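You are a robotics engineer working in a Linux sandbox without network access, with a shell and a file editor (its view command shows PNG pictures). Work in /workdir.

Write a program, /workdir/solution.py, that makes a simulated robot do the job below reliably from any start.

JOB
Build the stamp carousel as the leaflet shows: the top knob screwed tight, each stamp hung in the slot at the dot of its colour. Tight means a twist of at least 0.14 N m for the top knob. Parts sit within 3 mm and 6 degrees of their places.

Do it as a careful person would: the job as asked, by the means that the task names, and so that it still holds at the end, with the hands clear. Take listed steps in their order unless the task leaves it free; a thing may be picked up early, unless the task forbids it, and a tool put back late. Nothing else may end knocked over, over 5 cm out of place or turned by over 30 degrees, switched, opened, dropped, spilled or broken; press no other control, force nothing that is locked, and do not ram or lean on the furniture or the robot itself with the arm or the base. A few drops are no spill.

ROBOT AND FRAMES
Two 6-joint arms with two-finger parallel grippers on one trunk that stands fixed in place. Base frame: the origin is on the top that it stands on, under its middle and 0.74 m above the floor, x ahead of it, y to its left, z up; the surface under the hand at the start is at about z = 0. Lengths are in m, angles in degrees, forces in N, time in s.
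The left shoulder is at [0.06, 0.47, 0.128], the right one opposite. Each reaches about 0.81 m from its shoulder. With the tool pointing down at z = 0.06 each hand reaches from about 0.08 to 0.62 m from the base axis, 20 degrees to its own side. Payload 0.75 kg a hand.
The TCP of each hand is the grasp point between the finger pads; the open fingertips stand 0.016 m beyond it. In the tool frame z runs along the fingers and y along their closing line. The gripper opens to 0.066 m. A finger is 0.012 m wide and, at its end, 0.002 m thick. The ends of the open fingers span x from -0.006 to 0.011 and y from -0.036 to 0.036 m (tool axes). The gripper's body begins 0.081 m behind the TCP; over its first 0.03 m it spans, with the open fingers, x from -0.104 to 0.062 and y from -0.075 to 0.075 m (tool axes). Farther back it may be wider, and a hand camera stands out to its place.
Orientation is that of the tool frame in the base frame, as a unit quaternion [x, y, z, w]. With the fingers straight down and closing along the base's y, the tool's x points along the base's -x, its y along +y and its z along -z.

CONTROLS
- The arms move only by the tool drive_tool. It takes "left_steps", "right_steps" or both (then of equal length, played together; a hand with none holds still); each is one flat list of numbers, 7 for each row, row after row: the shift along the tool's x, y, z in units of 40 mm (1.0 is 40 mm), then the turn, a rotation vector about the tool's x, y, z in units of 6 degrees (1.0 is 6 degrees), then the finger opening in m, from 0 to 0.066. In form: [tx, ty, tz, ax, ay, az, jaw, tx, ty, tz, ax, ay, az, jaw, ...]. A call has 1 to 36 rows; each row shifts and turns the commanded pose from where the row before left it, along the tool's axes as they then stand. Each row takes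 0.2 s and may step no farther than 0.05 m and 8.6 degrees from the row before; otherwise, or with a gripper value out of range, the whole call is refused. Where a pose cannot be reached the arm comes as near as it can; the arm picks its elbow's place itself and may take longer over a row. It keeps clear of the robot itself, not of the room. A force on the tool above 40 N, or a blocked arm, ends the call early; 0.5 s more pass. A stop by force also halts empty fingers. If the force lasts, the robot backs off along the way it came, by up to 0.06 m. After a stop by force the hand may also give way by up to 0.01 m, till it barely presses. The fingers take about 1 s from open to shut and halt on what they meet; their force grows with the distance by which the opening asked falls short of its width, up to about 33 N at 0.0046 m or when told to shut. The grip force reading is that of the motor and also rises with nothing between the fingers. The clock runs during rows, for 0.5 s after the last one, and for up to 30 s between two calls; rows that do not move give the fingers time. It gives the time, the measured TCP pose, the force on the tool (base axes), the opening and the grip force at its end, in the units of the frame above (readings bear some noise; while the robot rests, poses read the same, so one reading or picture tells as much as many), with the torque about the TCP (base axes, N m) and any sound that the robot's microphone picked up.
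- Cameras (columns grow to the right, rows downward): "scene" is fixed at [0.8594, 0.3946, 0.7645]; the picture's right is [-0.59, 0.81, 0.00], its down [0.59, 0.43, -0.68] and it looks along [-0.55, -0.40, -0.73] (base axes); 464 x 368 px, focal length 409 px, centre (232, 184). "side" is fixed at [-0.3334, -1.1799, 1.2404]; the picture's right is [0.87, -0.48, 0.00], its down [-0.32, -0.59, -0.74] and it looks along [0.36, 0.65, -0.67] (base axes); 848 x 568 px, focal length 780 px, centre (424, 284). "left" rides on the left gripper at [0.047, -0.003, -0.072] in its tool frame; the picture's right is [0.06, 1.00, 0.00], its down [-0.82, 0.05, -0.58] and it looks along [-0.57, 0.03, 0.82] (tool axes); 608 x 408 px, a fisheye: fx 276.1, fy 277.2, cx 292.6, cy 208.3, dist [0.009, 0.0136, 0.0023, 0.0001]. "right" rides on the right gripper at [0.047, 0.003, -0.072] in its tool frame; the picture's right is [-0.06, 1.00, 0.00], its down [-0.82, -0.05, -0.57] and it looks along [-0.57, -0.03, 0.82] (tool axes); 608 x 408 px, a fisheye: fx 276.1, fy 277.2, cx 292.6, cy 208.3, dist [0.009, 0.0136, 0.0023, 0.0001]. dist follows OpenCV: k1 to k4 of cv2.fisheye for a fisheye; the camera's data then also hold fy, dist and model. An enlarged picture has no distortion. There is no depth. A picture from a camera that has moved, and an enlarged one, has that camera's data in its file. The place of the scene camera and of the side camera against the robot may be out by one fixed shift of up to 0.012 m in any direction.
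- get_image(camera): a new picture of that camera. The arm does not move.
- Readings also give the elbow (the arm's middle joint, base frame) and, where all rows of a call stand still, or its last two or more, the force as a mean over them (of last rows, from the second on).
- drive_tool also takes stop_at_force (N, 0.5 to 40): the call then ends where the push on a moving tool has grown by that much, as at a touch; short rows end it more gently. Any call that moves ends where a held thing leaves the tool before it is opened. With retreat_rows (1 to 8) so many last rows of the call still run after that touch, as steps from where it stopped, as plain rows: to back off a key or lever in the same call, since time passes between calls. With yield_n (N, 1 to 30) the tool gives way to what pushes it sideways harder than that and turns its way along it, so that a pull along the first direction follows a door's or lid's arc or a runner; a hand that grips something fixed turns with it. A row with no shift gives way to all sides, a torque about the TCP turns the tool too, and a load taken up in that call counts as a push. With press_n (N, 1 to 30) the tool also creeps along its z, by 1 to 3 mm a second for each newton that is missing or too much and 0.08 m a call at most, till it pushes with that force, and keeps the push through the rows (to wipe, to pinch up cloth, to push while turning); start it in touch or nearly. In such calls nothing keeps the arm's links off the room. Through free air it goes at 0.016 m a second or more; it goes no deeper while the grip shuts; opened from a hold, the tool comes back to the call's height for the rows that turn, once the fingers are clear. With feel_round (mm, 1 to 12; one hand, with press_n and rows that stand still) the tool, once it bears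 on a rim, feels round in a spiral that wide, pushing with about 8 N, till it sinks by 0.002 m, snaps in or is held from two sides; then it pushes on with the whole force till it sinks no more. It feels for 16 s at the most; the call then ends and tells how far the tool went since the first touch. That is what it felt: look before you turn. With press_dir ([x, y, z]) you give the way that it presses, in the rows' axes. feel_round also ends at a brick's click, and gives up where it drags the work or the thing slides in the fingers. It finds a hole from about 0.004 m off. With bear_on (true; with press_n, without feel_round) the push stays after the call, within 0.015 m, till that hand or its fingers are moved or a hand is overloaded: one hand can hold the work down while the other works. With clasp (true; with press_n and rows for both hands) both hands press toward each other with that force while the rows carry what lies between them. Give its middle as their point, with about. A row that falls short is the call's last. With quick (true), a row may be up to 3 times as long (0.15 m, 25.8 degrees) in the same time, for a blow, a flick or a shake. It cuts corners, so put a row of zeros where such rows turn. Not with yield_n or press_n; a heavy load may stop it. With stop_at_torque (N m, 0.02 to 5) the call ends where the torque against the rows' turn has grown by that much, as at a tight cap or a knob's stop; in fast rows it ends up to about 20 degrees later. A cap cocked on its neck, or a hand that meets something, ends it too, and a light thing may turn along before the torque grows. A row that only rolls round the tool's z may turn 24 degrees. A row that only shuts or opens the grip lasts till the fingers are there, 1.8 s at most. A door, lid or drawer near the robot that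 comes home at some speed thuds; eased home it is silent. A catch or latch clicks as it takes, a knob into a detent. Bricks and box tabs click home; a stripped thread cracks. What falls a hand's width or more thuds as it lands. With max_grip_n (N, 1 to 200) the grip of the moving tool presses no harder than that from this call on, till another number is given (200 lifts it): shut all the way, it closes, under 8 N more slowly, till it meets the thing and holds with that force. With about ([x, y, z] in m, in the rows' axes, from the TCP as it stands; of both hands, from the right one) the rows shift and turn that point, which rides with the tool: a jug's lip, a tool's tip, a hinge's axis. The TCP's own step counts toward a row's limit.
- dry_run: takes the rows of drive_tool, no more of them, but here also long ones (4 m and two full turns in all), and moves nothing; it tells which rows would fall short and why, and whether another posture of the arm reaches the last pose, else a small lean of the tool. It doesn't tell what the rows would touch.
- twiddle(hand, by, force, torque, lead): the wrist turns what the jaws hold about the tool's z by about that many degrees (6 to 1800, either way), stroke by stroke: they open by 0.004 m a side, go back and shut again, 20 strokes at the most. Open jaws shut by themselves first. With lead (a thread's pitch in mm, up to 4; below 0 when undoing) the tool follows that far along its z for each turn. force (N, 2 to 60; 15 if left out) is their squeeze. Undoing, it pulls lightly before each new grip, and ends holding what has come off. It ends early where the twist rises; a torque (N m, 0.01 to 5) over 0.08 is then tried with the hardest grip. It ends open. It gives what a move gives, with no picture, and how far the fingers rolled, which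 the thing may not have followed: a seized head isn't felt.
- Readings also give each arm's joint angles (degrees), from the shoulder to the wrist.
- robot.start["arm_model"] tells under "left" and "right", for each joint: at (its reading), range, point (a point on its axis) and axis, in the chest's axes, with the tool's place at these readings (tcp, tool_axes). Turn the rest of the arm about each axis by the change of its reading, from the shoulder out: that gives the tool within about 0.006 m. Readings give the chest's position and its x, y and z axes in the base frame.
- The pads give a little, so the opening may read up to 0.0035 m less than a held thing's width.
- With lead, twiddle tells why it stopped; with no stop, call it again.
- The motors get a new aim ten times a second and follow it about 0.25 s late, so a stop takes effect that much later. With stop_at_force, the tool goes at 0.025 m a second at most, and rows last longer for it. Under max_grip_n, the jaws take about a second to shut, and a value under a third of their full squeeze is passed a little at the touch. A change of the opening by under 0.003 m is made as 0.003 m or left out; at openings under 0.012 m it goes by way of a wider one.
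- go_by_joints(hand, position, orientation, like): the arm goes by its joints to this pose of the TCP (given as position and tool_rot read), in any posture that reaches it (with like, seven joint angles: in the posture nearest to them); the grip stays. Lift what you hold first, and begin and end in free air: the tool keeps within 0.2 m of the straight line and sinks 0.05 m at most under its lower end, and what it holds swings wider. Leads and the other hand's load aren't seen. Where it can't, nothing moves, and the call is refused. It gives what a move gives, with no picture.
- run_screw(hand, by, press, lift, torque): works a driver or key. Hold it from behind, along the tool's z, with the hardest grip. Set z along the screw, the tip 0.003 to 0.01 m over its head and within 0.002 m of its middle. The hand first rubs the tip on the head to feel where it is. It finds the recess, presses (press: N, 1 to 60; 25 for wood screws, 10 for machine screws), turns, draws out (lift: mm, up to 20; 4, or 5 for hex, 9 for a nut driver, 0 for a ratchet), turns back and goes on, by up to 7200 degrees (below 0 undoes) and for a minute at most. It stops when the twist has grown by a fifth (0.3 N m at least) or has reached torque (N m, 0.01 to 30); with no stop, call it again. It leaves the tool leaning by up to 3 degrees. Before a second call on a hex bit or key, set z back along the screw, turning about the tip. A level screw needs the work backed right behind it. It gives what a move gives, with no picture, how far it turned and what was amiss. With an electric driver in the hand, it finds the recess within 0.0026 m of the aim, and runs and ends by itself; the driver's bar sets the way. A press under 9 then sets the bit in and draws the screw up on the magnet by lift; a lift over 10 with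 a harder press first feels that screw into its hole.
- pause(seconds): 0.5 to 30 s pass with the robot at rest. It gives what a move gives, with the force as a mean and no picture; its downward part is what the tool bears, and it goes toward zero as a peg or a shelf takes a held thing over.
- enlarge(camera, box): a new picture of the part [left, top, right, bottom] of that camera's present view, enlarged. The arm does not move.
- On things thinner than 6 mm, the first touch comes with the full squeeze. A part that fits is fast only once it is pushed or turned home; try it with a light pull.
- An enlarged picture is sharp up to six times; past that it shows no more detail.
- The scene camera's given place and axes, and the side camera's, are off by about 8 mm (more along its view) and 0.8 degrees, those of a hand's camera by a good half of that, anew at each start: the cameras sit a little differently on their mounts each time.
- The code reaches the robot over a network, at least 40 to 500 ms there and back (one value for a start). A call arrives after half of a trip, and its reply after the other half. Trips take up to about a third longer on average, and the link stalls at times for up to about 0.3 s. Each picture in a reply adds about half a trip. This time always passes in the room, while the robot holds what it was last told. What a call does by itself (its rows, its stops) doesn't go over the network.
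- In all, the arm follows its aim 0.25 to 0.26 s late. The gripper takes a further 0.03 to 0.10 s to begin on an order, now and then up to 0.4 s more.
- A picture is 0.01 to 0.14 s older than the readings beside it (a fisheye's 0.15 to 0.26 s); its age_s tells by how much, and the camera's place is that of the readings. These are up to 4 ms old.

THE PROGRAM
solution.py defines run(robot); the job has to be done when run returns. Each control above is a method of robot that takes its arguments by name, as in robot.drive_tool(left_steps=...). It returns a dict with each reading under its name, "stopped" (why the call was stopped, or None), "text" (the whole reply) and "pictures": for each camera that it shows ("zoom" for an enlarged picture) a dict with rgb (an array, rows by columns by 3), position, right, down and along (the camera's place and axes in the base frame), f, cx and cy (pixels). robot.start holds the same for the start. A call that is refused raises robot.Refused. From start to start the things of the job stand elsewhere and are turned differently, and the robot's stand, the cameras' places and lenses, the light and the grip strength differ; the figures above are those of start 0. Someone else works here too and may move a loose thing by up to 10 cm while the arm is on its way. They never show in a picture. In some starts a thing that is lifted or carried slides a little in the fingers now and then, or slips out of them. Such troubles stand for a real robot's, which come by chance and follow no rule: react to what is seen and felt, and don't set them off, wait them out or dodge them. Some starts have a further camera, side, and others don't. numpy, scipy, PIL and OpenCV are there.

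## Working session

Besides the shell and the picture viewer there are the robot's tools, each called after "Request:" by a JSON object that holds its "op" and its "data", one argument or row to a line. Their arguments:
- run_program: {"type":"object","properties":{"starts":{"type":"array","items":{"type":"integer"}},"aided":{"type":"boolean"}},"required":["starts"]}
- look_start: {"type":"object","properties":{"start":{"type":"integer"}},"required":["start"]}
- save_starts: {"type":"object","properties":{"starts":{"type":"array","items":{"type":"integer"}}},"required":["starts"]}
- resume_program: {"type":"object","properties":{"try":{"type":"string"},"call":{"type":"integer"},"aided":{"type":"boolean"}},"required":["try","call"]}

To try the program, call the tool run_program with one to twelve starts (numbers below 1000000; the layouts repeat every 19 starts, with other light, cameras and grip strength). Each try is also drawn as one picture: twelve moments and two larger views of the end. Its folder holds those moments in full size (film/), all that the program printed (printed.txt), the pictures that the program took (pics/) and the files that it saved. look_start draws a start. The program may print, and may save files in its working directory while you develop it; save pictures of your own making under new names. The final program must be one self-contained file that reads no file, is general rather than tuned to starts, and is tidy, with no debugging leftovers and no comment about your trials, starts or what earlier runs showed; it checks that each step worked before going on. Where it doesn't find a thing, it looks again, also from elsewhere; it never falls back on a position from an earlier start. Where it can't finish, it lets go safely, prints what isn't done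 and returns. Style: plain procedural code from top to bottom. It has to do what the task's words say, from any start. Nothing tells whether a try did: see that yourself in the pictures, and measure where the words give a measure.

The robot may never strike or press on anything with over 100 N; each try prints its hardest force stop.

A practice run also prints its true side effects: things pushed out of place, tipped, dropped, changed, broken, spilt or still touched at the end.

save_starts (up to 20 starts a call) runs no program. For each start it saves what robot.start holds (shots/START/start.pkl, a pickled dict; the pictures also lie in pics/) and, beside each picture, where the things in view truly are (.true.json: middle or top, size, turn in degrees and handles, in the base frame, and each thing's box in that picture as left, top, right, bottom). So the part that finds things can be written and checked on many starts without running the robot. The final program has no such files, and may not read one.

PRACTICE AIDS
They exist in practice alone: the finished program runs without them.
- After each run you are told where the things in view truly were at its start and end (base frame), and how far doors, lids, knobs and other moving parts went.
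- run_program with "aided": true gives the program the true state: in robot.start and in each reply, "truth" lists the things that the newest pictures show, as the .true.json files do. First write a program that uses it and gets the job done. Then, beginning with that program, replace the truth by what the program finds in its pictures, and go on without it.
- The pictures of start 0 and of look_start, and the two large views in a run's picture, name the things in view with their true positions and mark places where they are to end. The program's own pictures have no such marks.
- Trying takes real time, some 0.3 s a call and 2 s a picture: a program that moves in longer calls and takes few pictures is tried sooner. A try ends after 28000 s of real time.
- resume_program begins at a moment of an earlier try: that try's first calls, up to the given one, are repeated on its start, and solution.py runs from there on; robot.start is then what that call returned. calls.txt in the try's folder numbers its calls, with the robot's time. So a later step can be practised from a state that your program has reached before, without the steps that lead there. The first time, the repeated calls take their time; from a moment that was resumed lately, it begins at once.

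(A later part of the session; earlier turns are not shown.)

```bash
cd /workdir && cat src/g_room.py src/h_survey.py
```

```text
# ---------------------------------------------------------------- room to move

WORLD = {}  # The pose of each thing that is known and not in a hand.
LOOSE_THINGS_TOP = 0.09

# Cylinders (radius, bottom, top) in mm that enclose each thing.
HULLS = {name: np.array(parts) * MM for name, parts in {
    'foot': [(60, 0, 13), (40, 0, 16), (15, 0, 18), (4, 0, 167)], 'column': [(11, 0, 60)], 'bearing': [(16, 0, 10)],
    'plate': [(80, 0, 7), (13, 0, 24)], 'collar': [(10, 0, 20)], 'dish': [(27, 0, 16), (8, 0, 20)],
    'knob': [(9, 0, 6), (15, 6, 22)], 'stamp': [(15, 0, 16), (4.5, 0, 64), (12, 44, 64)]}.items()}


def all_but(*names):
    return [name for name in WORLD if name not in names]


def frame_of(name):
    for hand, arm in ARMS.items():
        if arm['load'] == name:
            return tool_now(hand) @ arm['held']
    return WORLD[name]


def outside(*excesses):
    """Signed distance from a shape that is bounded in several directions at right angles."""
    excesses = np.array(excesses)
    return np.linalg.norm(np.maximum(excesses, 0), axis=0) + np.minimum(excesses.max(0), 0)


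def distances(points, names):
    """How far each point is from the nearest of these things."""
    result = np.ones(len(points))
    for name in names:
        x, y, z = apply(inverse(WORLD[name]), points).T
        if name in BOARDS:
            gaps = [outside(np.abs(x) - BOARDS[name][0], np.abs(y) - BOARDS[name][1], z - BOARD_TOP)]
        elif name == 'leaflet':
            before = unit(np.array([LEAFLET_LEAN, -LEAFLET_HEIGHT])) @ [z, x + LEAFLET_DEPTH / 2]
            gaps = [outside(np.max([before, z - LEAFLET_HEIGHT, x - LEAFLET_DEPTH / 2], axis=0),
                            np.abs(y) - LEAFLET_WIDTH / 2) - 6 * MM]
        else:
            gaps = [outside(np.hypot(x, y) - radius, np.maximum(bottom - z, z - top))
                    for radius, bottom, top in HULLS[kind(name)]]
        result = np.min([result] + gaps, axis=0)
    return result


def box_spheres(*spans):
    """Spheres (mm) that cover a box."""
    return list(product(*(np.linspace(low + 4.5, high - 4.5, 1 + (high - low + 8) // 18) for low, high in spans), [8]))


def hand_spheres(width):
    """Middles (tool frame) and radii of spheres that cover the fingers, their rail, the cameras and the wrist."""
    sections = np.array([(16, -1, 9, 0, 2), (-15, -13, 15, 3, 16), (-35, -18, 17, 6, 25), (-45, -21, 28, 8, 29),
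                         (-58, -23, 30, 9, 34), (-80, -25, 20, 9, 40)])
    spheres = []
    for z in (16, 10, 3, -5, -15, -25, -35, -45, -58, -70):
        x_low, x_high, y_in, y_out = (np.interp(-z, -sections[:, 0], column) for column in sections.T[1:])
        spheres += [(x, side * (y + width / 2 / MM), z, 0) for x in np.linspace(x_low, x_high, 3)
                    for y in (y_in, y_out) for side in (1, -1)]
    spheres += box_spheres((-21, 21), (-76, 76), (-100, -73)) + box_spheres((-116, 12), (-23, 22), (-135, -95))
    spheres += [(47, 0, -78, 16), (-15, 0, -112, 34), (0, 0, -150, 48), (0, 0, -200, 45)]
    return np.array(spheres) * MM


def load_spheres(name, held):
    points = np.vstack([ring(r, height, max(8, int(r / 0.002)))[0] for radius, bottom, top in HULLS[kind(name)]
                        for r in np.arange(radius, 0.003, -0.013)
                        for height in np.linspace(bottom, top, 2 + int((top - bottom) / 0.015))])
    return np.column_stack([apply(held, points), np.zeros(len(points))])


def robot_distances(points):
    """Distances from the trunk and the arms' stands."""
    away = np.linalg.norm(points[:, :2], axis=1)
    gaps = [outside(away - radius, points[:, 2] - top) for radius, top in ((0.06, 0.06), (0.048, 0.125), (0.034, 1))]
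    for hand in SIDE:
        away = np.linalg.norm(points[:, :2] - shoulder(hand)[:2], axis=1)
        gaps += [outside(away - 0.105, points[:, 2] - 0.025), outside(away - 0.075, points[:, 2] - 0.18)]
    return np.min(gaps, axis=0)


def leeway(hand, q, spheres):
    """How far the hand is from where the robot, going by its readings, halts it short of the arm's angular stand."""
    x, y, z = (apply(links(hand, q)[2], spheres[:, :3]) - shoulder(hand) * [1, 1, 0]).T
    radius = 0.1 - 0.005 * np.cos(5 * np.arctan2(y, x))
    return (outside(np.hypot(x, y) - radius, z - 0.075) - spheres[:, 3]).min() - ARMS[hand]['keep_off']


def room(hand, q, spheres, names):
    """The least gap between the arm, at these readings, and the table, the robot and the named things."""
    tool = true_tool(hand, q)
    forearm = apply(links(hand, q)[1], np.outer([0.1, 0.17, 0.24], EX))
    points, radii = np.vstack([apply(tool, spheres[:, :3]), forearm]), np.r_[spheres[:, 3], np.full(3, 0.045)]
    near = [name for name in names if name == 'leaflet' or np.linalg.norm(WORLD[name][:2, 3] - tool[:2, 3]) < 0.3]
    gaps = np.min([distances(points, near), robot_distances(points), points[:, 2]], axis=0) - radii
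    return min(gaps.min(), leeway(hand, q, spheres))


def carried_spheres(hand):
    arm = ARMS[hand]
    spheres = hand_spheres(max(arm['jaw'], arm['width']))
    return np.vstack([spheres, load_spheres(arm['load'], arm['held'])]) if arm['load'] else spheres


def raised(hand, tool, height):
    """The tool pose lifted to at least this height, drawn in toward the shoulder if need be."""
    inward = unit((shoulder(hand) - tool[:3, 3]) * [1, 1, 0])
    for drawn in (0, 0.03, 0.06, 0.1, 0.15, -0.05, -0.1) if height > tool[2, 3] else ():
        result = pose(EZ * (height - tool[2, 3]) + drawn * inward) @ tool
        if joints_for(hand, result) is not None:
            return result
    return tool


def path_through(hand, stops):
    """Joint angles along straight lines from one tool pose to the next, or None."""
    legs = [straight_path(hand, start, end) for start, end in zip(stops, stops[1:]) if start is not end]
    return sum(legs, []) if all(legs) else None


def route(hand, goal):
    """Joint angles along a way up, over and down to the goal that keeps clear of everything, or None."""
    start, spheres = tool_now(hand), carried_spheres(hand)
    if joints_for(hand, goal) is None:
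        return None
    gaps = [room(hand, q, spheres, WORLD) for q in (ARMS[hand]['q'], joints_for(hand, goal))]
    if gaps[1] < 0:
        return None

    def clear(path, margin):
        """Near its ends, a way may be as tight as they are."""
        for q in [a + f * (b - a) for a, b in zip(path, path[1:]) for f in (0.5, 1)]:
            aways = [np.linalg.norm((true_tool(hand, q) - tool)[:3, 3]) for tool in (start, goal)]
            wanted = [min(gap + 0.7 * away, max(gap, 0) + 4 * abs(margin) * away) - 2 * MM
                      for gap, away in zip(gaps, aways)]
            if room(hand, q, spheres, WORLD) < min(margin, *wanted):
                return False
        return True

    least = max(start[2, 3], goal[2, 3]) - 5 * MM
    if np.linalg.norm(goal[:2, 3] - start[:2, 3]) > 0.06:
        least = max(least, LOOSE_THINGS_TOP + max(tool[2, 3] - apply(tool, spheres[:, :3])[:, 2].min()
                                                  for tool in (start, goal)))
    high, low = ([([raised(hand, start, height)], [raised(hand, goal, height)]) for height in heights]
                 for heights in (np.arange(least, 0.37, 0.04), np.arange(least - 0.04, 0, -0.04)))
    detours = [pair for ([first], [second]), aside in product(high + low, map(pose, ring(0.07, 0, 8)[0]))
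               for pair in product(([first], [aside @ first], [aside @ start, aside @ first]),
                                   ([second], [aside @ second], [aside @ second, aside @ goal]))]
    roomy, tight = (0.007, 0.02, 0.007), (min(gaps[0], 0.005) - 2 * MM, 0.01, min(gaps[1], 0.005) - 2 * MM)
    for ways, margins in ((high, roomy), (high + low + detours, tight)):
        for outward, inward in ways:
            up, down = path_through(hand, [start, *outward]), path_through(hand, [*inward, goal])
            if up is not None and down is not None and joints_for(hand, inward[0]) is not None:
                over = swing_path(hand, up[-1] if up else ARMS[hand]['q'], joints_for(hand, inward[0]))
                if all(map(clear, (up, over, down), margins)):
                    return up + over + down
    return None


def run_path(robot, hand, path, learn):
    """Follows a path and checks that the arm got there. In free air, what it is off by tells how the joints sag."""
    arm = ARMS[hand]
    if path is None:
        raise Trouble('there is no free way for the %s hand' % hand)
    stopped = follow(robot, hand, path)['stopped']
    if stopped:
        raise Trouble(stopped)
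    miss = difference(tool_now(hand), true_tool(hand, path[-1]))
    if np.linalg.norm(miss[:3]) > 0.04 or np.linalg.norm(miss[3:]) > 15 * DEG:
        note_order(hand, arm['q'] - sag(hand, arm['q']))
        synchronise(robot, hand)
        raise Trouble('the %s hand is not where it was sent' % hand)
    if learn:
        arm['bias'] = arm['bias'] + 0.4 * (arm['q'] - path[-1])


def travel(robot, hand, goal):
    run_path(robot, hand, route(hand, goal), True)


def slide(robot, hand, goal, stride=0.012, learn=True):
    """Moves slowly along a straight line and returns by how much the tool falls short."""
    run_path(robot, hand, straight_path(hand, tool_now(hand), goal, stride), learn)
    return difference(tool_now(hand), goal)


def feel_along(robot, hand, goal):
    """Moves slowly along a straight line until the tool is there or meets resistance."""
    path = straight_path(hand, tool_now(hand), goal, 0.006)
    if path:
        follow(robot, hand, path, stop_at_force=14)


def settle(robot, hand, goal, tolerance):
    """Slides to the goal, and again until the tool is over it within the tolerance."""
    for _ in range(4):
        short = slide(robot, hand, goal)
        if np.linalg.norm(short[:2]) < tolerance and abs(short[2]) < 1.5 * MM:
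            break


def set_jaw(robot, hand, opening):
    ARMS[hand]['jaw'] = opening
    send(robot, hand, [ARMS[hand]['aim']] * 3)


def strain(q):
    """A cost for postures near the ends of the joints' ranges or with a stretched arm."""
    return (np.maximum(0, np.r_[45 * DEG - q[2], q[2] - 150 * DEG, abs(q[3]) - 45 * DEG, 30 * DEG - q[4],
                                q[4] - 112 * DEG, abs(q[5]) - 120 * DEG] / (25 * DEG)) ** 2).sum() + 0.05 * abs(q[5])


# ---------------------------------------------------------------- looking round

# Tool x, y (toward the arm's own side), z, yaw and pitch for a look over one half of the table.
LOOKOUTS = ((0.17, 0.09, 0.31, -20, 0), (0.24, 0.17, 0.25, -55, 0), (0.31, 0.22, 0.31, -95, 0),
            (0.34, 0.33, 0.31, -90, 20), (0.36, 0.30, 0.31, -165, 20), (0.24, 0.34, 0.31, 0, 20),
            (0.32, 0.20, 0.31, 70, 15))


def lookout(hand, x, y, z, yaw, pitch):
    return pointing_down((x, y * SIDE[hand], z), yaw * SIDE[hand] * DEG, pitch * DEG)


def parking_pose(hand):
    return lookout(hand, 0.27, 0.43, 0.31, -20, 0)


def park(robot, hand):
    if np.linalg.norm((tool_now(hand) - parking_pose(hand))[:3, 3]) > 0.03:
        if route(hand, parking_pose(hand)) is None:
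            slide(robot, hand, pose(EZ * 0.03) @ tool_now(hand))
        travel(robot, hand, parking_pose(hand))


def bend_elbow(robot, hand):
    """A straight elbow may fold backward if the tool is just drawn in, so the arm swings up and then curls down."""
    arm = ARMS[hand]
    for change in np.array([(0, -24, 0, 0, -30, 0), (0, 10, 18, 0, 26, 0)]) * DEG:
        send(robot, hand, [links(hand, q)[2] for q in swing_path(hand, arm['q'], arm['q'] + change)])


def raise_hands(robot):
    for hand, arm in ARMS.items():
        if arm['q'][2] < JOINT_LOW[2]:
            bend_elbow(robot, hand)
        drawn_in = pose((shoulder(hand) - arm['aim'][:3, 3]) * [0.2, 0.2, 0]) @ arm['aim']
        send(robot, hand, [raised(hand, drawn_in, 0.3)])
        synchronise(robot, hand)
    for hand in SIDE:
        park(robot, hand)


def look_round(robot, hand, variation):
    """Pictures of the hand's half of the table; each variation takes them from other places."""
    park(robot, other_hand(hand))
    ARMS[hand]['jaw'] = OPEN
    views, shift = [], np.array([0.04, -0.04, 0, 25, 5]) * (0, 1, -1)[variation % 3]
    for spot in LOOKOUTS:
        path = route(hand, lookout(hand, *(spot + shift)))
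        if path:
            run_path(robot, hand, path, True)
            views.append(look(robot, hand))
    park(robot, hand)
    return views


def survey(robot, variation):
    """Calibrates both arms and finds everything on the table."""
    views = []
    for hand in SIDE:
        own = look_round(robot, hand, variation)
        calibrate_mount(hand, own)
        for view in own:
            place_camera(view)
        learn_table_colour(hand, own)
        views += own
    large = calibrate_roughly(views)
    find_all(views, ['foot'])
    for hand in SIDE:
        learn_table_colour(hand, views)
    find_all(views, SEARCH_ORDER)
    calibrate_finely(views, large)
    for name in WORLD:
        WORLD[name] = refine(name, WORLD[name], best_views(views, name, WORLD[name]))[1]
    if 'plate' in WORLD:
        read_dots(views)


def review(views, current):
    """Checks each thing against new pictures and looks for those that have gone; current is the part in work."""
    base = base_part()
    if 'foot' in WORLD and locate_carousel(WORLD[base], views) is None:
        guesses = candidates(plan_of(views, TABLE_AREA), base, 4)
        if not any(locate_carousel(guess, best_views(views, base, guess)) is not None for guess in guesses):
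            return False
    if 'foot' in WORLD and current != 'foot' and current not in FITTED and (current in STACK or 'plate' in FITTED):
        note_part(current, best_views(views, current, place_of(current)))
    for name in [name for name in STACK + STAMPS if name in WORLD and name not in FITTED and not is_on_carousel(name)]:
        showing = best_views(views, name, WORLD[name])
        if showing and np.linalg.norm(showing[0]['camera'][:2, 3] - WORLD[name][:2, 3]) < 0.25:
            merit, WORLD[name] = refine(name, WORLD[name], showing)
            if merit < 0.3:
                del WORLD[name]
    missing = [name for name in SEARCH_ORDER if name not in WORLD]
    find_all(views, missing, current if len({view['hand'] for view in views}) == len(SIDE) else None)
    if 'plate' in WORLD and 'plate' not in FITTED and not is_on_carousel('plate') and 'plate' in missing:
        read_dots(views)
    return all(name in WORLD for name in ('foot', current))


def look_again(robot, current, variation):
    """Seeks the carousel and the part with the hand that worked last and, unless that does at once, with both."""
    hand = max(SIDE, key=lambda hand: ARMS[hand]['busy'])
    views = look_round(robot, hand, variation)
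    if variation < 2 and review(views, current):
        return
    if not review(views + look_round(robot, other_hand(hand), variation), current):
        raise Trouble('the %s cannot be found' % ('carousel' if current in WORLD else title(current)))
```

```bash
cd /workdir && cat src/k_handle.py src/m_run.py
```

```text
# ---------------------------------------------------------------- taking and setting down

def look_at(robot, hand, name, frame):
    if name in ('foot', 'plate'):
        return look(robot, hand)
    radius, height = SECTIONS[kind(name)].max(0)
    return look_closely(robot, hand, middle(name, frame), 1.15 * np.hypot(radius, height / 2) + 0.008)


def find_again(robot, hand, name):
    """Looks at a thing from near by and notes where it is."""
    view = look_at(robot, hand, name, WORLD[name])
    if name in STAMPS and is_on_carousel(name):
        frame = fit('head', WORLD[name], [view], (4, 4, 2), 0.3, WIDE)
        found = recognised(name, frame, [view], 'head')
    else:
        merit, frame = refine(name, WORLD[name], [view])
        edges = quality(None, frame, [view], name)
        found = merit > 0.35 or edges > 0.68
        if edges < 0.6 and name not in PERCHES:
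            leaning = tumbled(name, WORLD[name], [view])
            if quality(None, leaning, [view], name) > max(0.6, edges + 0.15) and quality(name, leaning, [view]) > 0.32:
                found, frame = True, settled(name, leaning)
        if not found:
            merit, frame = find(plan_of([view], middle(name, WORLD[name])[:2] + [[-0.06], [0.06]]), name)
            found = merit > 0.5
    if not found:
        del WORLD[name]
        raise Trouble('the %s is not where it was' % title(name))
    WORLD[name] = frame


def approach(robot, hand, name, tool):
    """Brings the open fingers round a thing, looking at it on the way. Tells whether it lies as it seemed to."""
    travel(robot, hand, tool @ pose(-EZ * STAND_OFF))
    for distance in (0.024, 0.008):
        before = WORLD[name]
        find_again(robot, hand, name)
        shift, tilt = middle(name, WORLD[name]) - middle(name, before), np.cross(before[:3, 2], WORLD[name][:3, 2])
        centre = pose(middle(name, before))
        moved = nudge(centre, np.r_[shift, tilt]) @ inverse(centre) @ tool
        as_it_seemed = np.linalg.norm(shift) < 0.007 and WORLD[name][:3, 2] @ before[:3, 2] > 0.985
        if not as_it_seemed or joints_for(hand, moved) is None:
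            slide(robot, hand, tool @ pose(-EZ * STAND_OFF), 0.025)
            return False
        tool = moved
        slide(robot, hand, tool @ pose(-EZ * distance))
    settle(robot, hand, tool, 1.5 * MM)
    return True


def still_held(hand):
    arm = ARMS[hand]
    return abs(arm['width'] + 2 * MM - 2 * GRIPS[arm['part']][1]) < 4 * MM


def slips(hand):
    """Poses in the tool's frame to which the load may have slid or turned between the pads."""
    arm = ARMS[hand]
    pads = pose(apply(arm['held'], EZ * GRIPS[arm['part']][0]))
    spins = (0, -8, 8, -16, 16, 23) if arm['load'] == 'plate' else (0,)
    tips = (0,) if arm['load'] == 'plate' else (0, -9, 9, -20, 20)
    return [pose(shift) @ pads @ turn(EY * tip * DEG) @ inverse(pads) @ arm['held'] @ turn(EZ * spin * DEG)
            for shift in np.array([(0, 0, 0), (0, 0, 5), (5, 0, 0), (-5, 0, 0)]) * MM for tip in tips for spin in spins]


def load_view(robot, hand):
    """A picture of the load, placed in the tool's frame."""
    name = ARMS[hand]['load']
    if not still_held(hand):
        raise Trouble('the %s is not in the fingers' % title(name))
    return dict(look_at(robot, hand, name, frame_of(name)), camera=ARMS[hand]['mount'])


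def measure_load(robot, hand):
    """Measures how the thing sits in the fingers, and tells whether it could be made out."""
    arm, view = ARMS[hand], load_view(robot, hand)

    def fitted(start):
        frame = fit(arm['load'], start, [view], (2, 0.7, 2), (2, 4, 4), (*NARROW, 0.5))
        return edge_support(view, arm['load'], frame)[0], evidence(arm['load'], frame, [view]), frame

    support, explained, held = fitted(arm['held'])
    if support < 0.75:
        better = [slip for slip in map(fitted, slips(hand)) if slip[0] > support + 0.13 and slip[1] > 1.1 * explained]
        support, explained, held = max(better, key=lambda slip: slip[0] * slip[1], default=(support, explained, held))
    if support > 0.35:
        arm['held'] = held
    return support > 0.35


def check_load(robot, hand):
    if not measure_load(robot, hand):
        raise Trouble('the %s sits badly in the fingers' % title(ARMS[hand]['load']))


def make_ready(robot, hand, opening):
    """Makes this the working hand, with the other one out of its way."""
    park(robot, other_hand(hand))
    synchronise(robot, hand)
    ARMS[hand].update(jaw=opening, busy=True)
    ARMS[other_hand(hand)]['busy'] = False


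def grasp(robot, name, grip, tool):
    """Takes hold of a thing, unless it turns out to lie otherwise than it seemed. Tells whether it did."""
    hand, part, _ = grip
    arm = ARMS[hand]
    arm['part'] = part
    make_ready(robot, hand, opening_for(part))
    if not approach(robot, hand, name, tool):
        return False
    held = inverse(tool_now(hand)) @ WORLD[name]
    set_jaw(robot, hand, 0.0)
    arm.update(load=name, source=WORLD.pop(name), held=pose(-EY * apply(held, EZ * GRIPS[part][0])) @ held)
    if not still_held(hand):
        let_go(robot, hand)
        raise Trouble('the fingers missed the ' + title(name))
    return True


def grasp_from_above(robot, name, most_lean):
    """Takes a part that is on the carousel, and returns the hand."""
    ways = ways_to_hold(name, WORLD[name], [EZ * 0.008])
    grip = cheapest(ways, {grip: way for grip, way in ways.items() if abs(grip[2]) <= most_lean})[1]
    if grip is None or not grasp(robot, name, grip, ways[grip][1]):
        raise Trouble('the %s cannot be taken where it is' % title(name))
    return grip[0]


def back_off(robot, hand):
    set_jaw(robot, hand, opening_for(ARMS[hand]['part']))
    slide(robot, hand, tool_now(hand) @ pose(-EZ * STAND_OFF), 0.025)


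def let_go(robot, hand):
    arm = ARMS[hand]
    WORLD[arm['load']] = frame_of(arm['load'])
    arm.update(load=None, way_out=None)
    back_off(robot, hand)


def aligned(hand, tool, frame):
    """The pose nearest to this one in which the tool holds its load along the frame's axis, at its origin."""
    load = tool @ ARMS[hand]['held']
    return pose(frame[:3, 3]) @ turn(np.cross(load[:3, 2], frame[:3, 2])) @ pose(-load[:3, 3]) @ tool


def put_down(robot, hand, rest):
    arm = ARMS[hand]
    tool = best_pose(hand, arm['load'], arm['part'], rest, arm['held'])[1]
    if tool is None:
        raise Trouble('the %s cannot be put down in this grip' % title(arm['load']))
    travel(robot, hand, pose(LIFT) @ tool)
    measure_load(robot, hand)
    tool = aligned(hand, tool, rest)
    slide(robot, hand, pose(EZ * 0.005) @ tool)
    slide(robot, hand, pose(-EZ * 0.7 * MM) @ tool, learn=False)
    let_go(robot, hand)


def shove(robot, name):
    """Pushes a thing that no grip reaches into the open, with the fingertips."""
    way = None if is_on_carousel(name) else best_shove(name)
    if way is None:
        return
    hand, start, end = way
    make_ready(robot, hand, SHOVE_JAW)
    travel(robot, hand, start @ pose(-EZ * STAND_OFF))
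    settle(robot, hand, start, 2 * MM)
    feel_along(robot, hand, end)
    slide(robot, hand, tool_now(hand) @ pose(-EZ * STAND_OFF))


def bring(robot, name):
    """Takes the part, by as many new grips as it needs, and returns the hand that holds it ready."""
    for _ in range(8):
        grip, tool, rest = next_carry(name)
        if grip is None:
            shove(robot, name)
            del WORLD[name]
            raise Trouble('no grip reached the ' + title(name))
        hand = grip[0]
        if grasp(robot, name, grip, tool):
            slide(robot, hand, pose(LIFT) @ tool_now(hand))
            check_load(robot, hand)
            if rest is None:
                return hand
            put_down(robot, hand, rest)
    raise Trouble('the %s does not come into a good grip' % title(name))


# ---------------------------------------------------------------- the job

ATTEMPTS = 7


def lower_and_let_go(robot, hand):
    """Lowers the load right where it is, until it bears on something."""
    tool = tool_now(hand)
    feel_along(robot, hand, pose(-EZ * apply(tool, carried_spheres(hand)[:, :3])[:, 2].min()) @ tool)
    let_go(robot, hand)


def set_aside(robot, hand):
    """Puts the load down on the nearest free spot that its grip allows, or where it came from."""
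    arm = ARMS[hand]
    name = arm['load']
    if name != 'foot':
        measure_load(robot, hand)
        spots = sorted(free_spots(name), key=lambda spot: np.linalg.norm(spot - tool_now(hand)[:3, 3]))
        rests = [pose(spot) for spot in spots] + [arm['source']]
        if name != 'plate':
            rests += [lying_at(name, spot, heading) for spot in spots[:4] for heading in np.arange(8) * 45 * DEG]
        for rest in rests:
            tool = best_pose(hand, name, arm['part'], rest, arm['held'])[1]
            if tool is not None and route(hand, pose(LIFT) @ tool):
                put_down(robot, hand, rest)
                return
    lower_and_let_go(robot, hand)


def free_hands(robot):
    """Backs out of the work, puts down what is held and takes both hands out of the way."""
    for hand, arm in ARMS.items():
        if arm['load'] and not still_held(hand):
            arm.update(load=None, way_out=None)
        if arm['jaw'] == 0 and not arm['load']:
            set_jaw(robot, hand, opening_for(arm['part']))
            slide(robot, hand, raised(hand, tool_now(hand), tool_now(hand)[2, 3] + 0.03))
        leave(robot, hand)
        if arm['load']:
            set_aside(robot, hand)
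        park(robot, hand)


def view_from_above(robot, hand):
    """A picture of the whole carousel, placed by its plate, or None."""
    park(robot, other_hand(hand))
    ARMS[hand]['jaw'] = OPEN
    outward = unit((WORLD['foot'][:3, 3] - shoulder(hand)) * [1, 1, 0])
    for back, height, pitch in ((0.075, 0.27, 15), (0.1, 0.25, 8), (0.13, 0.24, 0), (0.17, 0.24, -8)):
        path = route(hand, pointing_down(apply(WORLD['foot'], EZ * height) - back * outward,
                                         np.arctan2(outward[1], outward[0]), pitch * DEG))
        if path:
            run_path(robot, hand, path, True)
            view = look_closely(robot, hand, WORLD['plate'][:3, 3], 0.095)
            plate = locate_carousel(WORLD['plate'], [view])
            if plate is not None:
                return without(dict(view, camera=WORLD['plate'] @ inverse(plate) @ view['camera']), ['dish', 'knob'])
    return None


def check_stamps(robot):
    """Looks down on the carousel from both sides; a stamp that has left its place no longer counts as fitted."""
    unchecked = [name for name in STAMPS if name in FITTED]
    for hand in sorted(SIDE, key=lambda hand: not ARMS[hand]['busy']):
        view = view_from_above(robot, hand) if unchecked else None
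        for name in [name for name in unchecked if view and edge_support(view, 'head', place_of(name))[1] > 0.95]:
            unchecked.remove(name)
            FITTED.remove(name)
            note_part(name, [view])


def carry_out(robot, name):
    """Does the leaflet's step for one part. After a mishap it frees the hands, looks again and starts afresh."""
    step = hang if name in STAMPS else screw_on if name == 'knob' else thread_on
    for attempt in range(ATTEMPTS):
        try:
            if attempt or name not in WORLD or 'foot' not in WORLD or any(arm['jaw'] == 0 for arm in ARMS.values()):
                free_hands(robot)
                look_again(robot, name, attempt)
            if 'plate' not in FITTED and (attempt or not FITTED) and not is_on_carousel(name):
                set_foot(robot)
            if name not in FITTED:
                step(robot, name)
            if name in FITTED:
                return True
            print('The %s is not in its place yet.' % name)
        except Exception as trouble:
            print('Trying again:', trouble)
    return False


def get_ready(robot):
    for hand in SIDE:
        set_up_arm(robot, hand)
    for attempt in range(3):
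        try:
            WORLD.clear()
            raise_hands(robot)
            survey(robot, attempt)
            return
        except Exception as trouble:
            print('Trying again:', trouble)
    raise Trouble('the table cannot be surveyed')


def build(robot):
    get_ready(robot)
    if not all(carry_out(robot, name) for name in STACK):
        return
    hung = STAMPS
    for _ in range(3):
        hung = [name for name in hung if name in FITTED or carry_out(robot, name)]
        if any(arm['jaw'] == 0 for arm in ARMS.values()):
            free_hands(robot)
        check_stamps(robot)
        if all(name in FITTED for name in hung):
            return


def run(robot):
    for stage in (build, free_hands):
        try:
            stage(robot)
        except Exception as trouble:
            print('Stopped:', trouble)
    undone = [name for name in STACK + STAMPS if name not in FITTED]
    print('Not fitted: ' + ', '.join(undone) if undone else 'The carousel is built.')
```

```bash
cd /workdir && cat src/l_steps.py; cat mk.py; cat probe/p12* 2>/dev/null | head -30
```

```text
# ---------------------------------------------------------------- the steps of the leaflet

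STROKE = 280 * DEG
TIGHT, WRIST_FRICTION = 0.14, 0.07  # N m


def spot_cost(spot):
    """How ill a spot suits the carousel: both hands should reach it, with room all round for hanging stamps."""
    names = [name for name in WORLD if name != 'foot' and name not in FITTED and name not in BOARDS]
    way = np.linspace(WORLD['foot'][:3, 3], spot, 12)
    gaps = np.minimum(distances(way + EZ * 0.01, names) - 0.01, [off_board(point) for point in way])
    around = min(distances(spot + np.outer([0.02, 0.06, 0.1], EZ), names))
    right, left = (np.linalg.norm((spot - shoulder(hand))[:2]) for hand in ('right', 'left'))
    shortfalls = np.array([0.12 - around, 0.228 - np.linalg.norm(spot), right - 0.465, 0.7 * (left - 0.545)])
    return np.inf if gaps.min() < min(gaps[0], 0.07) else np.linalg.norm(np.maximum(shortfalls, 0))


def set_foot(robot):
    """Slides the foot, with most of its weight taken, to where both hands can work on it."""
    spots = [np.array([x, y, 0]) for x in np.arange(0.18, 0.36, 0.005) for y in np.arange(-0.12, 0.08, 0.005)]
    spot = min(spots, key=lambda spot: spot_cost(spot) + 0.01 * np.linalg.norm(spot - WORLD['foot'][:3, 3]))
    if spot_cost(WORLD['foot'][:3, 3]) <= spot_cost(spot) + 0.012:
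        return
    ways = ways_to_hold('foot', WORLD['foot'])
    grip = cheapest(ways, ways_to_hold('foot', pose(spot)))[1]
    if grip is None:
        return
    if not grasp(robot, 'foot', grip, ways[grip][1]):
        raise Trouble('the foot has moved')
    hand = grip[0]
    start = tool_now(hand)
    end = pose(spot - frame_of('foot')[:3, 3]) @ start
    for tool in (pose(EZ * 0.016) @ start, pose(EZ * 0.016) @ end, end):
        slide(robot, hand, tool, 0.008, learn=False)
    let_go(robot, hand)
    move_carousel(WORLD['foot'][:3, 3])
    check_carousel(robot, hand)


def rod_lookouts(hand, over):
    """Two tool poses near this one from which the rod's tip shows past the load and the fingers, at a wide angle."""
    arm, spheres, spots = ARMS[hand], carried_spheres(hand), []
    view = dict(arm['lens'], hand=hand, q=arm['q'], width=arm['width'])
    place_camera(view)
    view['clear'] = cv2.erode(without(view, [arm['load']])['clear'], np.ones((17, 17), np.uint8))
    for gap in (0.018, 0.03, 0.045, 0.065):
        for shift in ring(HULLS[arm['load']][:, 0].max() + gap, -0.045 * (arm['load'] == 'plate'), 48)[0]:
            q, view['camera'] = joints_for(hand, pose(shift) @ over), pose(shift) @ over @ arm['mount']
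            sight = unit(apply(WORLD['foot'], EZ * ROD_TIP) - view['camera'][:3, 3])
            can_rise = joints_for(hand, pose((*shift[:2], 0.015)) @ over) is not None
            if q is not None and can_rise and sight @ view['camera'][:3, 2] > 0.55 and \
                    shown_edges(view, 'tip', WORLD['foot'])[3] == 1 and room(hand, q, spheres, WORLD) > 0.01:
                cramped = max(0, 1 - room(hand, q, spheres, all_but('foot', *FITTED)) / 0.05)
                spots.append((shift, sight, np.linalg.norm(shift) + 0.03 * strain(q) + 0.2 * cramped))
    if len(spots) < 2:
        raise Trouble('the rod cannot be seen past the ' + arm['load'])

    def cost(pair):
        shifts, sights, efforts = zip(*pair)
        return 0.06 / (np.linalg.norm(np.cross(*sights)) + 0.01) + 0.4 * np.linalg.norm(sum(shifts)) + sum(efforts)

    tools = [pose(shift) @ over for shift, _, _ in min(combinations(spots, 2), key=cost)]
    return sorted(tools, key=lambda tool: np.linalg.norm((tool - tool_now(hand))[:3, 3]))


def find_rod(robot, hand, over):
    """Looks at the rod's tip from two sides and returns where it is."""
    views = []
    for tool in rod_lookouts(hand, over):
        travel(robot, hand, tool)
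        view = look_closely(robot, hand, apply(WORLD['foot'], EZ * 0.16), 0.018)
        views.append(without(view, [ARMS[hand]['load']]))
    fits = [fit('tip', pose(shift) @ WORLD['foot'], views, (3, 3, 2), 0.01, (*NARROW, 0.4, 0.3))
            for shift in np.vstack([np.zeros(3), np.eye(3), -np.eye(3)]) * 2 * MM]
    frame = max(fits, key=lambda frame: quality('tip', frame, views))
    if quality('tip', frame, views) < 0.5:
        raise Trouble('the rod is not where it was')
    move_carousel(frame[:3, 3])
    return apply(frame, EZ * ROD_TIP)


def hover_over_rod(robot, hand):
    """Brings the load over the rod, and returns the tool's pose there and the rod's tip."""
    arm = ARMS[hand]
    tool = threading_pose(hand, arm['load'], arm['held'])[1]
    if tool is None:
        raise Trouble('the %s cannot be fitted in this grip' % arm['load'])
    tip = pose(find_rod(robot, hand, aligned(hand, tool, pose(apply(WORLD['foot'], EZ * (ROD_TIP + 0.02))))))
    travel(robot, hand, pose(EZ * 0.016) @ aligned(hand, tool, tip))
    check_load(robot, hand)
    slide(robot, hand, pose(EZ * 0.008) @ aligned(hand, tool, tip))
    arm['way_out'] = pose(EZ * 0.02) @ aligned(hand, tool, tip)
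    return tool, tip


def load_height(hand):
    return frame_of(ARMS[hand]['load'])[2, 3]


def catch_rod(robot, hand, tool, tip):
    """Lowers the load until its bore takes the rod; where it sits on the tip, it is tried again a little aside."""
    for aside in [np.zeros(3)] * 2 + list(ring(1.2 * MM, 0, 7)[0][[0, 3, 6, 2, 5, 1, 4]]):
        settle(robot, hand, pose(aside + EZ * 0.003) @ aligned(hand, tool, tip), 0.8 * MM)
        slide(robot, hand, pose(aside - EZ * 0.007) @ aligned(hand, tool, tip), 0.004, learn=False)
        check_load(robot, hand)
        if load_height(hand) < tip[2, 3] - 0.0032:
            return
        slide(robot, hand, pose(aside + EZ * 0.007) @ aligned(hand, tool, tip), learn=False)
    raise Trouble('the %s does not go over the rod' % ARMS[hand]['load'])


def lower_on_rod(robot, hand, tool, tip, height, enough):
    """Lowers the load along the rod toward a height, until it is low enough.

    Where it catches, the hand feels round; where it is wedged, it is eased up and set straight."""
    arm = ARMS[hand]
    for _ in range(5):
        if load_height(hand) < enough:
            break
        feel_along(robot, hand, aligned(hand, tool, pose((*tip[:2, 3], height))))
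        check_load(robot, hand)
        caught_at = load_height(hand)
        if caught_at < enough:
            break
        send(robot, hand, [arm['aim']] * 3, press_n=5, feel_round=2, press_dir=(-tool_now(hand)[2, :3]).tolist())
        synchronise(robot, hand)
        check_load(robot, hand)
        if load_height(hand) < min(caught_at - 0.008, THREAD_END - 0.003):
            tip[:2, 3] = frame_of(arm['load'])[:2, 3]
        elif load_height(hand) >= enough:
            settle(robot, hand, aligned(hand, tool, pose((*tip[:2, 3], load_height(hand) + 0.003))), 0.8 * MM)
    if load_height(hand) >= enough:
        raise Trouble('the %s sticks on the rod' % arm['load'])


def inspect(robot, hand, name):
    """Looks at a part that has been let go on the carousel, and counts it as fitted if it is in its place."""
    if name != 'plate':
        check_carousel(robot, hand)
    note_part(name, [look_at(robot, hand, name, WORLD[name])])


def thread_on(robot, name):
    """Slips a part over the rod and lowers it onto the one below."""
    hand = bring(robot, name)
    tool, tip = hover_over_rod(robot, hand)
    catch_rod(robot, hand, tool, tip)
    lower_on_rod(robot, hand, tool, tip, THREAD_END - 0.008, THREAD_END - 0.0025)
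    lower_on_rod(robot, hand, tool, tip, SEATS[name] - 0.002, SEATS[name] + 0.006)
    let_go(robot, hand)
    inspect(robot, hand, name)


def roll(robot, hand, angle, pace, **options):
    """Turns the tool about its own z, by about pace a row."""
    arm, count = ARMS[hand], int(abs(angle) / pace) + 1
    arm['order'] = arm['order'] - np.eye(6)[5] * SIDE[hand] * angle
    arm['aim'] = arm['aim'] @ turn(EZ * angle)
    reply = drive(robot, hand, [[0, 0, 0, 0, 0, angle / count / (6 * DEG), arm['jaw']]] * count, **options)
    if reply['stopped']:
        synchronise(robot, hand)
    return reply


def stroke_left(hand):
    """How far the wrist can still turn clockwise."""
    return STROKE / 2 + SIDE[hand] * ARMS[hand]['q'][5]


def find_knob(robot, hand):
    """Measures where the knob stands on the rod."""
    view = look_at(robot, hand, 'knob', WORLD['knob'])
    frame = fit('knob', level(WORLD['knob'], WORLD['knob'][2, 3]), [view], (6, 6, 3), 0.3, (*WIDE, 0.5))
    if not recognised('knob', frame, [view]):
        raise Trouble('the knob is not where it was')
    WORLD['knob'] = level(frame, frame[2, 3])
    move_carousel(frame[:3, 3])


def regrip_knob(robot, hand):
    """Winds the open fingers back and shuts them on the knob, right over the rod and bearing lightly on it."""
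    set_jaw(robot, hand, opening_for('knob'))
    roll(robot, hand, stroke_left(hand) - STROKE, 23 * DEG)
    find_knob(robot, hand)
    ARMS[hand]['held'] = hold('knob', 0)
    goal = aligned(hand, tool_now(hand), WORLD['knob'])
    for _ in range(8):
        if np.all(np.abs((inverse(goal) @ tool_now(hand))[:3, 3]) < np.array([0.6, 1.0, 2.0]) * MM):
            break
        slide(robot, hand, goal)
    set_jaw(robot, hand, 0.0)
    if not still_held(hand):
        raise Trouble('the fingers missed the knob')
    slide(robot, hand, pose(-EZ * 0.003) @ tool_now(hand), learn=False)


def tighten(robot, hand):
    """Runs the knob down stroke by stroke and then twists it tight."""
    for _ in range(16):
        resists = roll(robot, hand, stroke_left(hand), 8 * DEG, stop_at_torque=0.1)['stopped']
        regrip_knob(robot, hand)
        if resists and WORLD['knob'][2, 3] < SEATS['knob'] + 2 * MM:
            twist = 0
            for _ in range(9):
                twist = max(twist, roll(robot, hand, 5 * DEG, DEG)[hand + '_torque'][2])
                if twist > TIGHT + 2 * WRIST_FRICTION:
                    break
            if twist > TIGHT + WRIST_FRICTION:
                return
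    raise Trouble('the knob does not come tight')


def screw_on(robot, name):
    """Sets the knob on the rod, unless it is there already, and screws it tight."""
    if is_on_carousel(name):
        hand = grasp_from_above(robot, name, 0)
    else:
        hand = bring(robot, name)
        catch_rod(robot, hand, *hover_over_rod(robot, hand))
    WORLD[name] = frame_of(name)
    ARMS[hand].update(load=None, way_out=None)
    tighten(robot, hand)
    FITTED.append(name)
    back_off(robot, hand)
    check_carousel(robot, hand)


def along_slot(hand, tool, slot, out, rise):
    """The tool's pose that holds the stamp so far outside and above the place in a slot."""
    place = place_of(slot)
    return pose(place[:3, 0] * out + EZ * rise) @ aligned(hand, tool, place)


def look_in_slot(robot, hand, slot):
    """Measures the plate and the held stamp, of which only the head shows while its neck is in a slot."""
    arm = ARMS[hand]
    view = load_view(robot, hand)
    held = fit('head', arm['held'], [view], (2, 0.7, 2), 0.3, (*NARROW, 0.5))
    if edge_support(view, 'head', held)[0] < 0.5:
        raise Trouble('the %s stamp has slipped in the fingers' % arm['load'])
    arm['held'] = held
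    check_carousel(robot, hand)
    arm['way_out'] = along_slot(hand, tool_now(hand), slot, SLOT_RUN, SLOT_RISE)


def enter_slot(robot, hand, slot):
    """Brings the held stamp's neck into a slot."""
    arm = ARMS[hand]
    tool = hanging_pose(hand, arm['load'], place_of(slot), arm['held'])[1]
    if tool is None:
        raise Trouble('the %s stamp cannot be hung in this grip' % arm['load'])
    travel(robot, hand, along_slot(hand, tool, slot, SLOT_RUN, SLOT_RISE))
    check_load(robot, hand)
    check_carousel(robot, hand)
    outer, near, inner = (along_slot(hand, tool, slot, out, SLOT_RISE) for out in (SLOT_RUN, 0.028, 0.004))
    if np.linalg.norm((outer - tool_now(hand))[:3, 3]) > 0.02:
        raise Trouble('the carousel has moved')
    arm['way_out'] = outer
    slide(robot, hand, near, 0.007)
    slide(robot, hand, inner, 0.007, learn=False)


def turn_plate(robot, hand, angle):
    """Turns the plate by the neck of the held stamp."""
    if angle != 0:
        spins = [WORLD['foot'] @ turn(EZ * angle * f) @ inverse(WORLD['foot'])
                 for f in eased(4 + int(abs(angle) / (3 * DEG)))]
        path = [joints_for(hand, spin @ tool_now(hand)) for spin in spins]
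        if any(q is None for q in path):
            raise Trouble('the %s hand cannot turn the plate' % hand)
        run_path(robot, hand, path, False)
        WORLD['plate'], ARMS[hand]['way_out'] = spins[-1] @ WORLD['plate'], spins[-1] @ ARMS[hand]['way_out']
        move_carousel(WORLD['foot'][:3, 3])


def leave(robot, hand):
    """Takes the load back out of the carousel."""
    if ARMS[hand]['way_out'] is not None:
        slide(robot, hand, ARMS[hand]['way_out'], learn=False)
        ARMS[hand]['way_out'] = None


def reach_slot(robot, hand, name):
    """Brings the held stamp's neck into its slot. A slot that is not handy is turned nearer by way of another."""
    for _ in range(7):
        _, slot, angle = next_turn(hand, name, ARMS[hand]['held'])
        enter_slot(robot, hand, slot)
        turn_plate(robot, hand, angle)
        if slot == name:
            return
        look_in_slot(robot, hand, slot)
        leave(robot, hand)
    raise Trouble('the plate does not turn')


def hang(robot, name):
    """Hangs a stamp in the slot at its dot. One that hangs badly is set right."""
    if is_on_carousel(name):
        hand = grasp_from_above(robot, name, 45 * DEG)
        ARMS[hand]['way_out'] = along_slot(hand, tool_now(hand), name, SLOT_RUN, SLOT_RISE)
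        slide(robot, hand, pose(EZ * 0.006) @ tool_now(hand), learn=False)
    else:
        hand = bring(robot, name)
        reach_slot(robot, hand, name)
    for _ in range(4):
        look_in_slot(robot, hand, name)
        if (inverse(place_of(name)) @ frame_of(name) @ pose(EZ * HEAD_UNDERSIDE))[0, 3] < 0.7 * MM:
            break
        slide(robot, hand, along_slot(hand, tool_now(hand), name, -1.2 * MM, 0.005), 0.007, learn=False)
    slide(robot, hand, along_slot(hand, tool_now(hand), name, -0.8 * MM, -0.5 * MM), 0.007, learn=False)
    let_go(robot, hand)
    inspect(robot, hand, name)


"""mk.py probe [run_dir call]: builds solution.py from src + hooks + probe, with the saved state for a resume"""
import sys,glob,pickle,base64
s=''.join(open(f).read() for f in sorted(glob.glob('src/*.py')))+open('probe/hooks.py').read()
blob=None
if len(sys.argv)>2:
    st=pickle.load(open(f'runs/{sys.argv[2]}/states.pkl','rb')); n=int(sys.argv[3])
    if n in st: state=st[n]
    else:
        r=[v for v in (v for f in glob.glob(f'runs/{sys.argv[2]}/views*.pkl') for v in pickle.load(open(f,'rb'))) if v['call']==n][0]
        arms=dict(st[max(k for k in st if k<=n)][0]); arms.update(r.get('arms',{})); arms[r['hand']]=r['arm']; state=arms,r['world'],r['fitted'],r['slots']
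    blob=(base64.b64encode(pickle.dumps(state)).decode(),n)
s+=f'RESUME={blob!r}\n'+open(f'probe/{sys.argv[1]}.py').read()
open('solution.py','w').write(s); compile(s,'solution.py','exec')
_sua=set_up_arm
def set_up_arm(robot,hand): _sua(robot,hand); ARMS[hand]['keep_off']=-0.002
_run=run
def run(robot):
    try: _run(Spy(robot)); finish()
    except Exception as e: finish(e)
```

```bash
cd /workdir && ls runs | tail -12; cat runs/056_start249/printed.txt | tail -20; grep -n -i -B25 -A12 "cannot be hung" runs/056_start249/log.txt | cut -c1-220 | head -80
```

```text
054_start247
055_start216
056_start240
056_start247
056_start248
056_start249
056_start250
056_start251
056_start252
056_start253
056_start254
056_start259
Trying again: the blue stamp cannot be hung in this grip | The carousel is built.
332-396   carousel [-0.3 -0.8 0.5] tilt[-0.0 -0.1] yaw -1.0 sup 0.68
333-396   in slot [3.8 1.3 7.6] slip [-0.0 -0.0 0.2]
334-397   slide r [229 -94 122] short [-0.5 2.0 0.0][0.1 0.0 -0.4] [-2 -6 -0] w22.3 g25
335-399   carousel [-0.0 -0.1 0.2] tilt[0.1 -0.3] yaw 0.0 sup 0.71
336-399   in slot [0.8 0.8 5.0] slip [-0.0 0.0 0.0]
337-400   slide r [229 -94 122] short [2.2 1.3 -0.0][0.1 -0.4 -0.4] [-2 -7 -1] w22.3 g25
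338-402   carousel [-0.1 0.1 0.1] tilt[-0.2 -0.4] yaw -0.7 sup 0.71
339-402   in slot [0.3 -1.2 5.4] slip [0.1 0.0 -0.3]
340-403   slide r [228 -94 116] short [0.0 0.5 -0.6][-0.1 -0.1 -0.1] [0 0 2] w22.3 g24
341-404   jaw 40 [1 -1 1] w40.3 g0
342-405   slide r [226 -95 175] short [-0.3 0.5 1.9][0.3 -0.1 -0.1] [1 2 -5] w40.3 g0
343-406   carousel [-0.1 -0.0 0.5] tilt[-0.3 -0.0] yaw 0.3 sup 0.76
344-407   noted purple True [0.0 0.0 -0.4] sup 0.93
345-407 ===== blue t=760 cpu=126 wall=1772
346-407  carry blue ('right', 'stamp') lean 0 from [317 -318 40] [-0.00 0.00 1.00] rest None
347-408 go_by_joints t=762 [] [0 2 -0] w40.3 g0
348-410   refine blue q 0.90 [0.3 0.5 -0.3] [0.0 0.0 0.0]
349-411   slide r [321 -316 98] short [-1.2 0.8 -0.5][0.1 0.0 0.0] [0 -0 3] w40.3 g0
350-412   refine blue q 0.82 [0.1 0.1 0.0] [0.0 -0.0 0.0]
351-413   slide r [321 -316 82] short [0.4 -0.7 -1.2][0.0 0.1 0.1] [1 1 4] w40.3 g0
352-414   slide r [321 -316 74] short [0.6 -0.5 -0.5][0.0 0.1 0.1] [1 1 4] w40.3 g0
353-415   jaw 0 [1 1 3] w22.3 g24
354-416   slide r [320 -315 99] short [-0.3 0.2 -0.1][-0.2 -0.3 -0.1] [1 0 -6] w22.3 g24
355-417   load blue [-19.2 0.1 -6.5][0.1 -21.7 0.1] True sup 0.90
356-417  turn blue blue @-136 +0
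357:417 PRINT Trying again: the blue stamp cannot be hung in this grip
358-418   load blue [1.0 -0.1 -3.8][0.0 -1.7 0.1] True sup 0.93
359-420   load blue [0.6 -0.0 -2.4][-0.0 -1.1 -0.0] True sup 0.94
360-421   slide r [344 -362 68] short [-0.6 0.1 -3.8][-0.3 0.2 0.2] [-2 -1 13] w22.3 g24
361-422   slide r [344 -362 62] short [-5.5 -0.6 -6.7][-0.4 1.6 -0.1] [1 0 20] w22.5 g24
362-423   jaw 40 [1 0 2] w39.6 g0
363-424   slide r [368 -353 115] short [0.1 -0.0 2.6][0.0 -0.5 -0.2] [-6 -3 -1] w39.6 g0
364-439   carousel [0.2 0.6 -0.1] tilt[-0.1 -0.2] yaw -0.3 sup 0.84
365-439   noted blue False None sup 0.30
366-439   review True missing []
367-439  carry blue ('right', 'stamp') lean -70 from [361 -362 22] [0.94 0.34 -0.06] rest [515 -395 32][0.00 0.00 1.00]
368-440 go_by_joints t=832 [] [5 0 5] w65.7 g0
369-442   refine blue q 0.80 [-0.1 0.5 0.0] [-0.1 0.2 -0.8]
```

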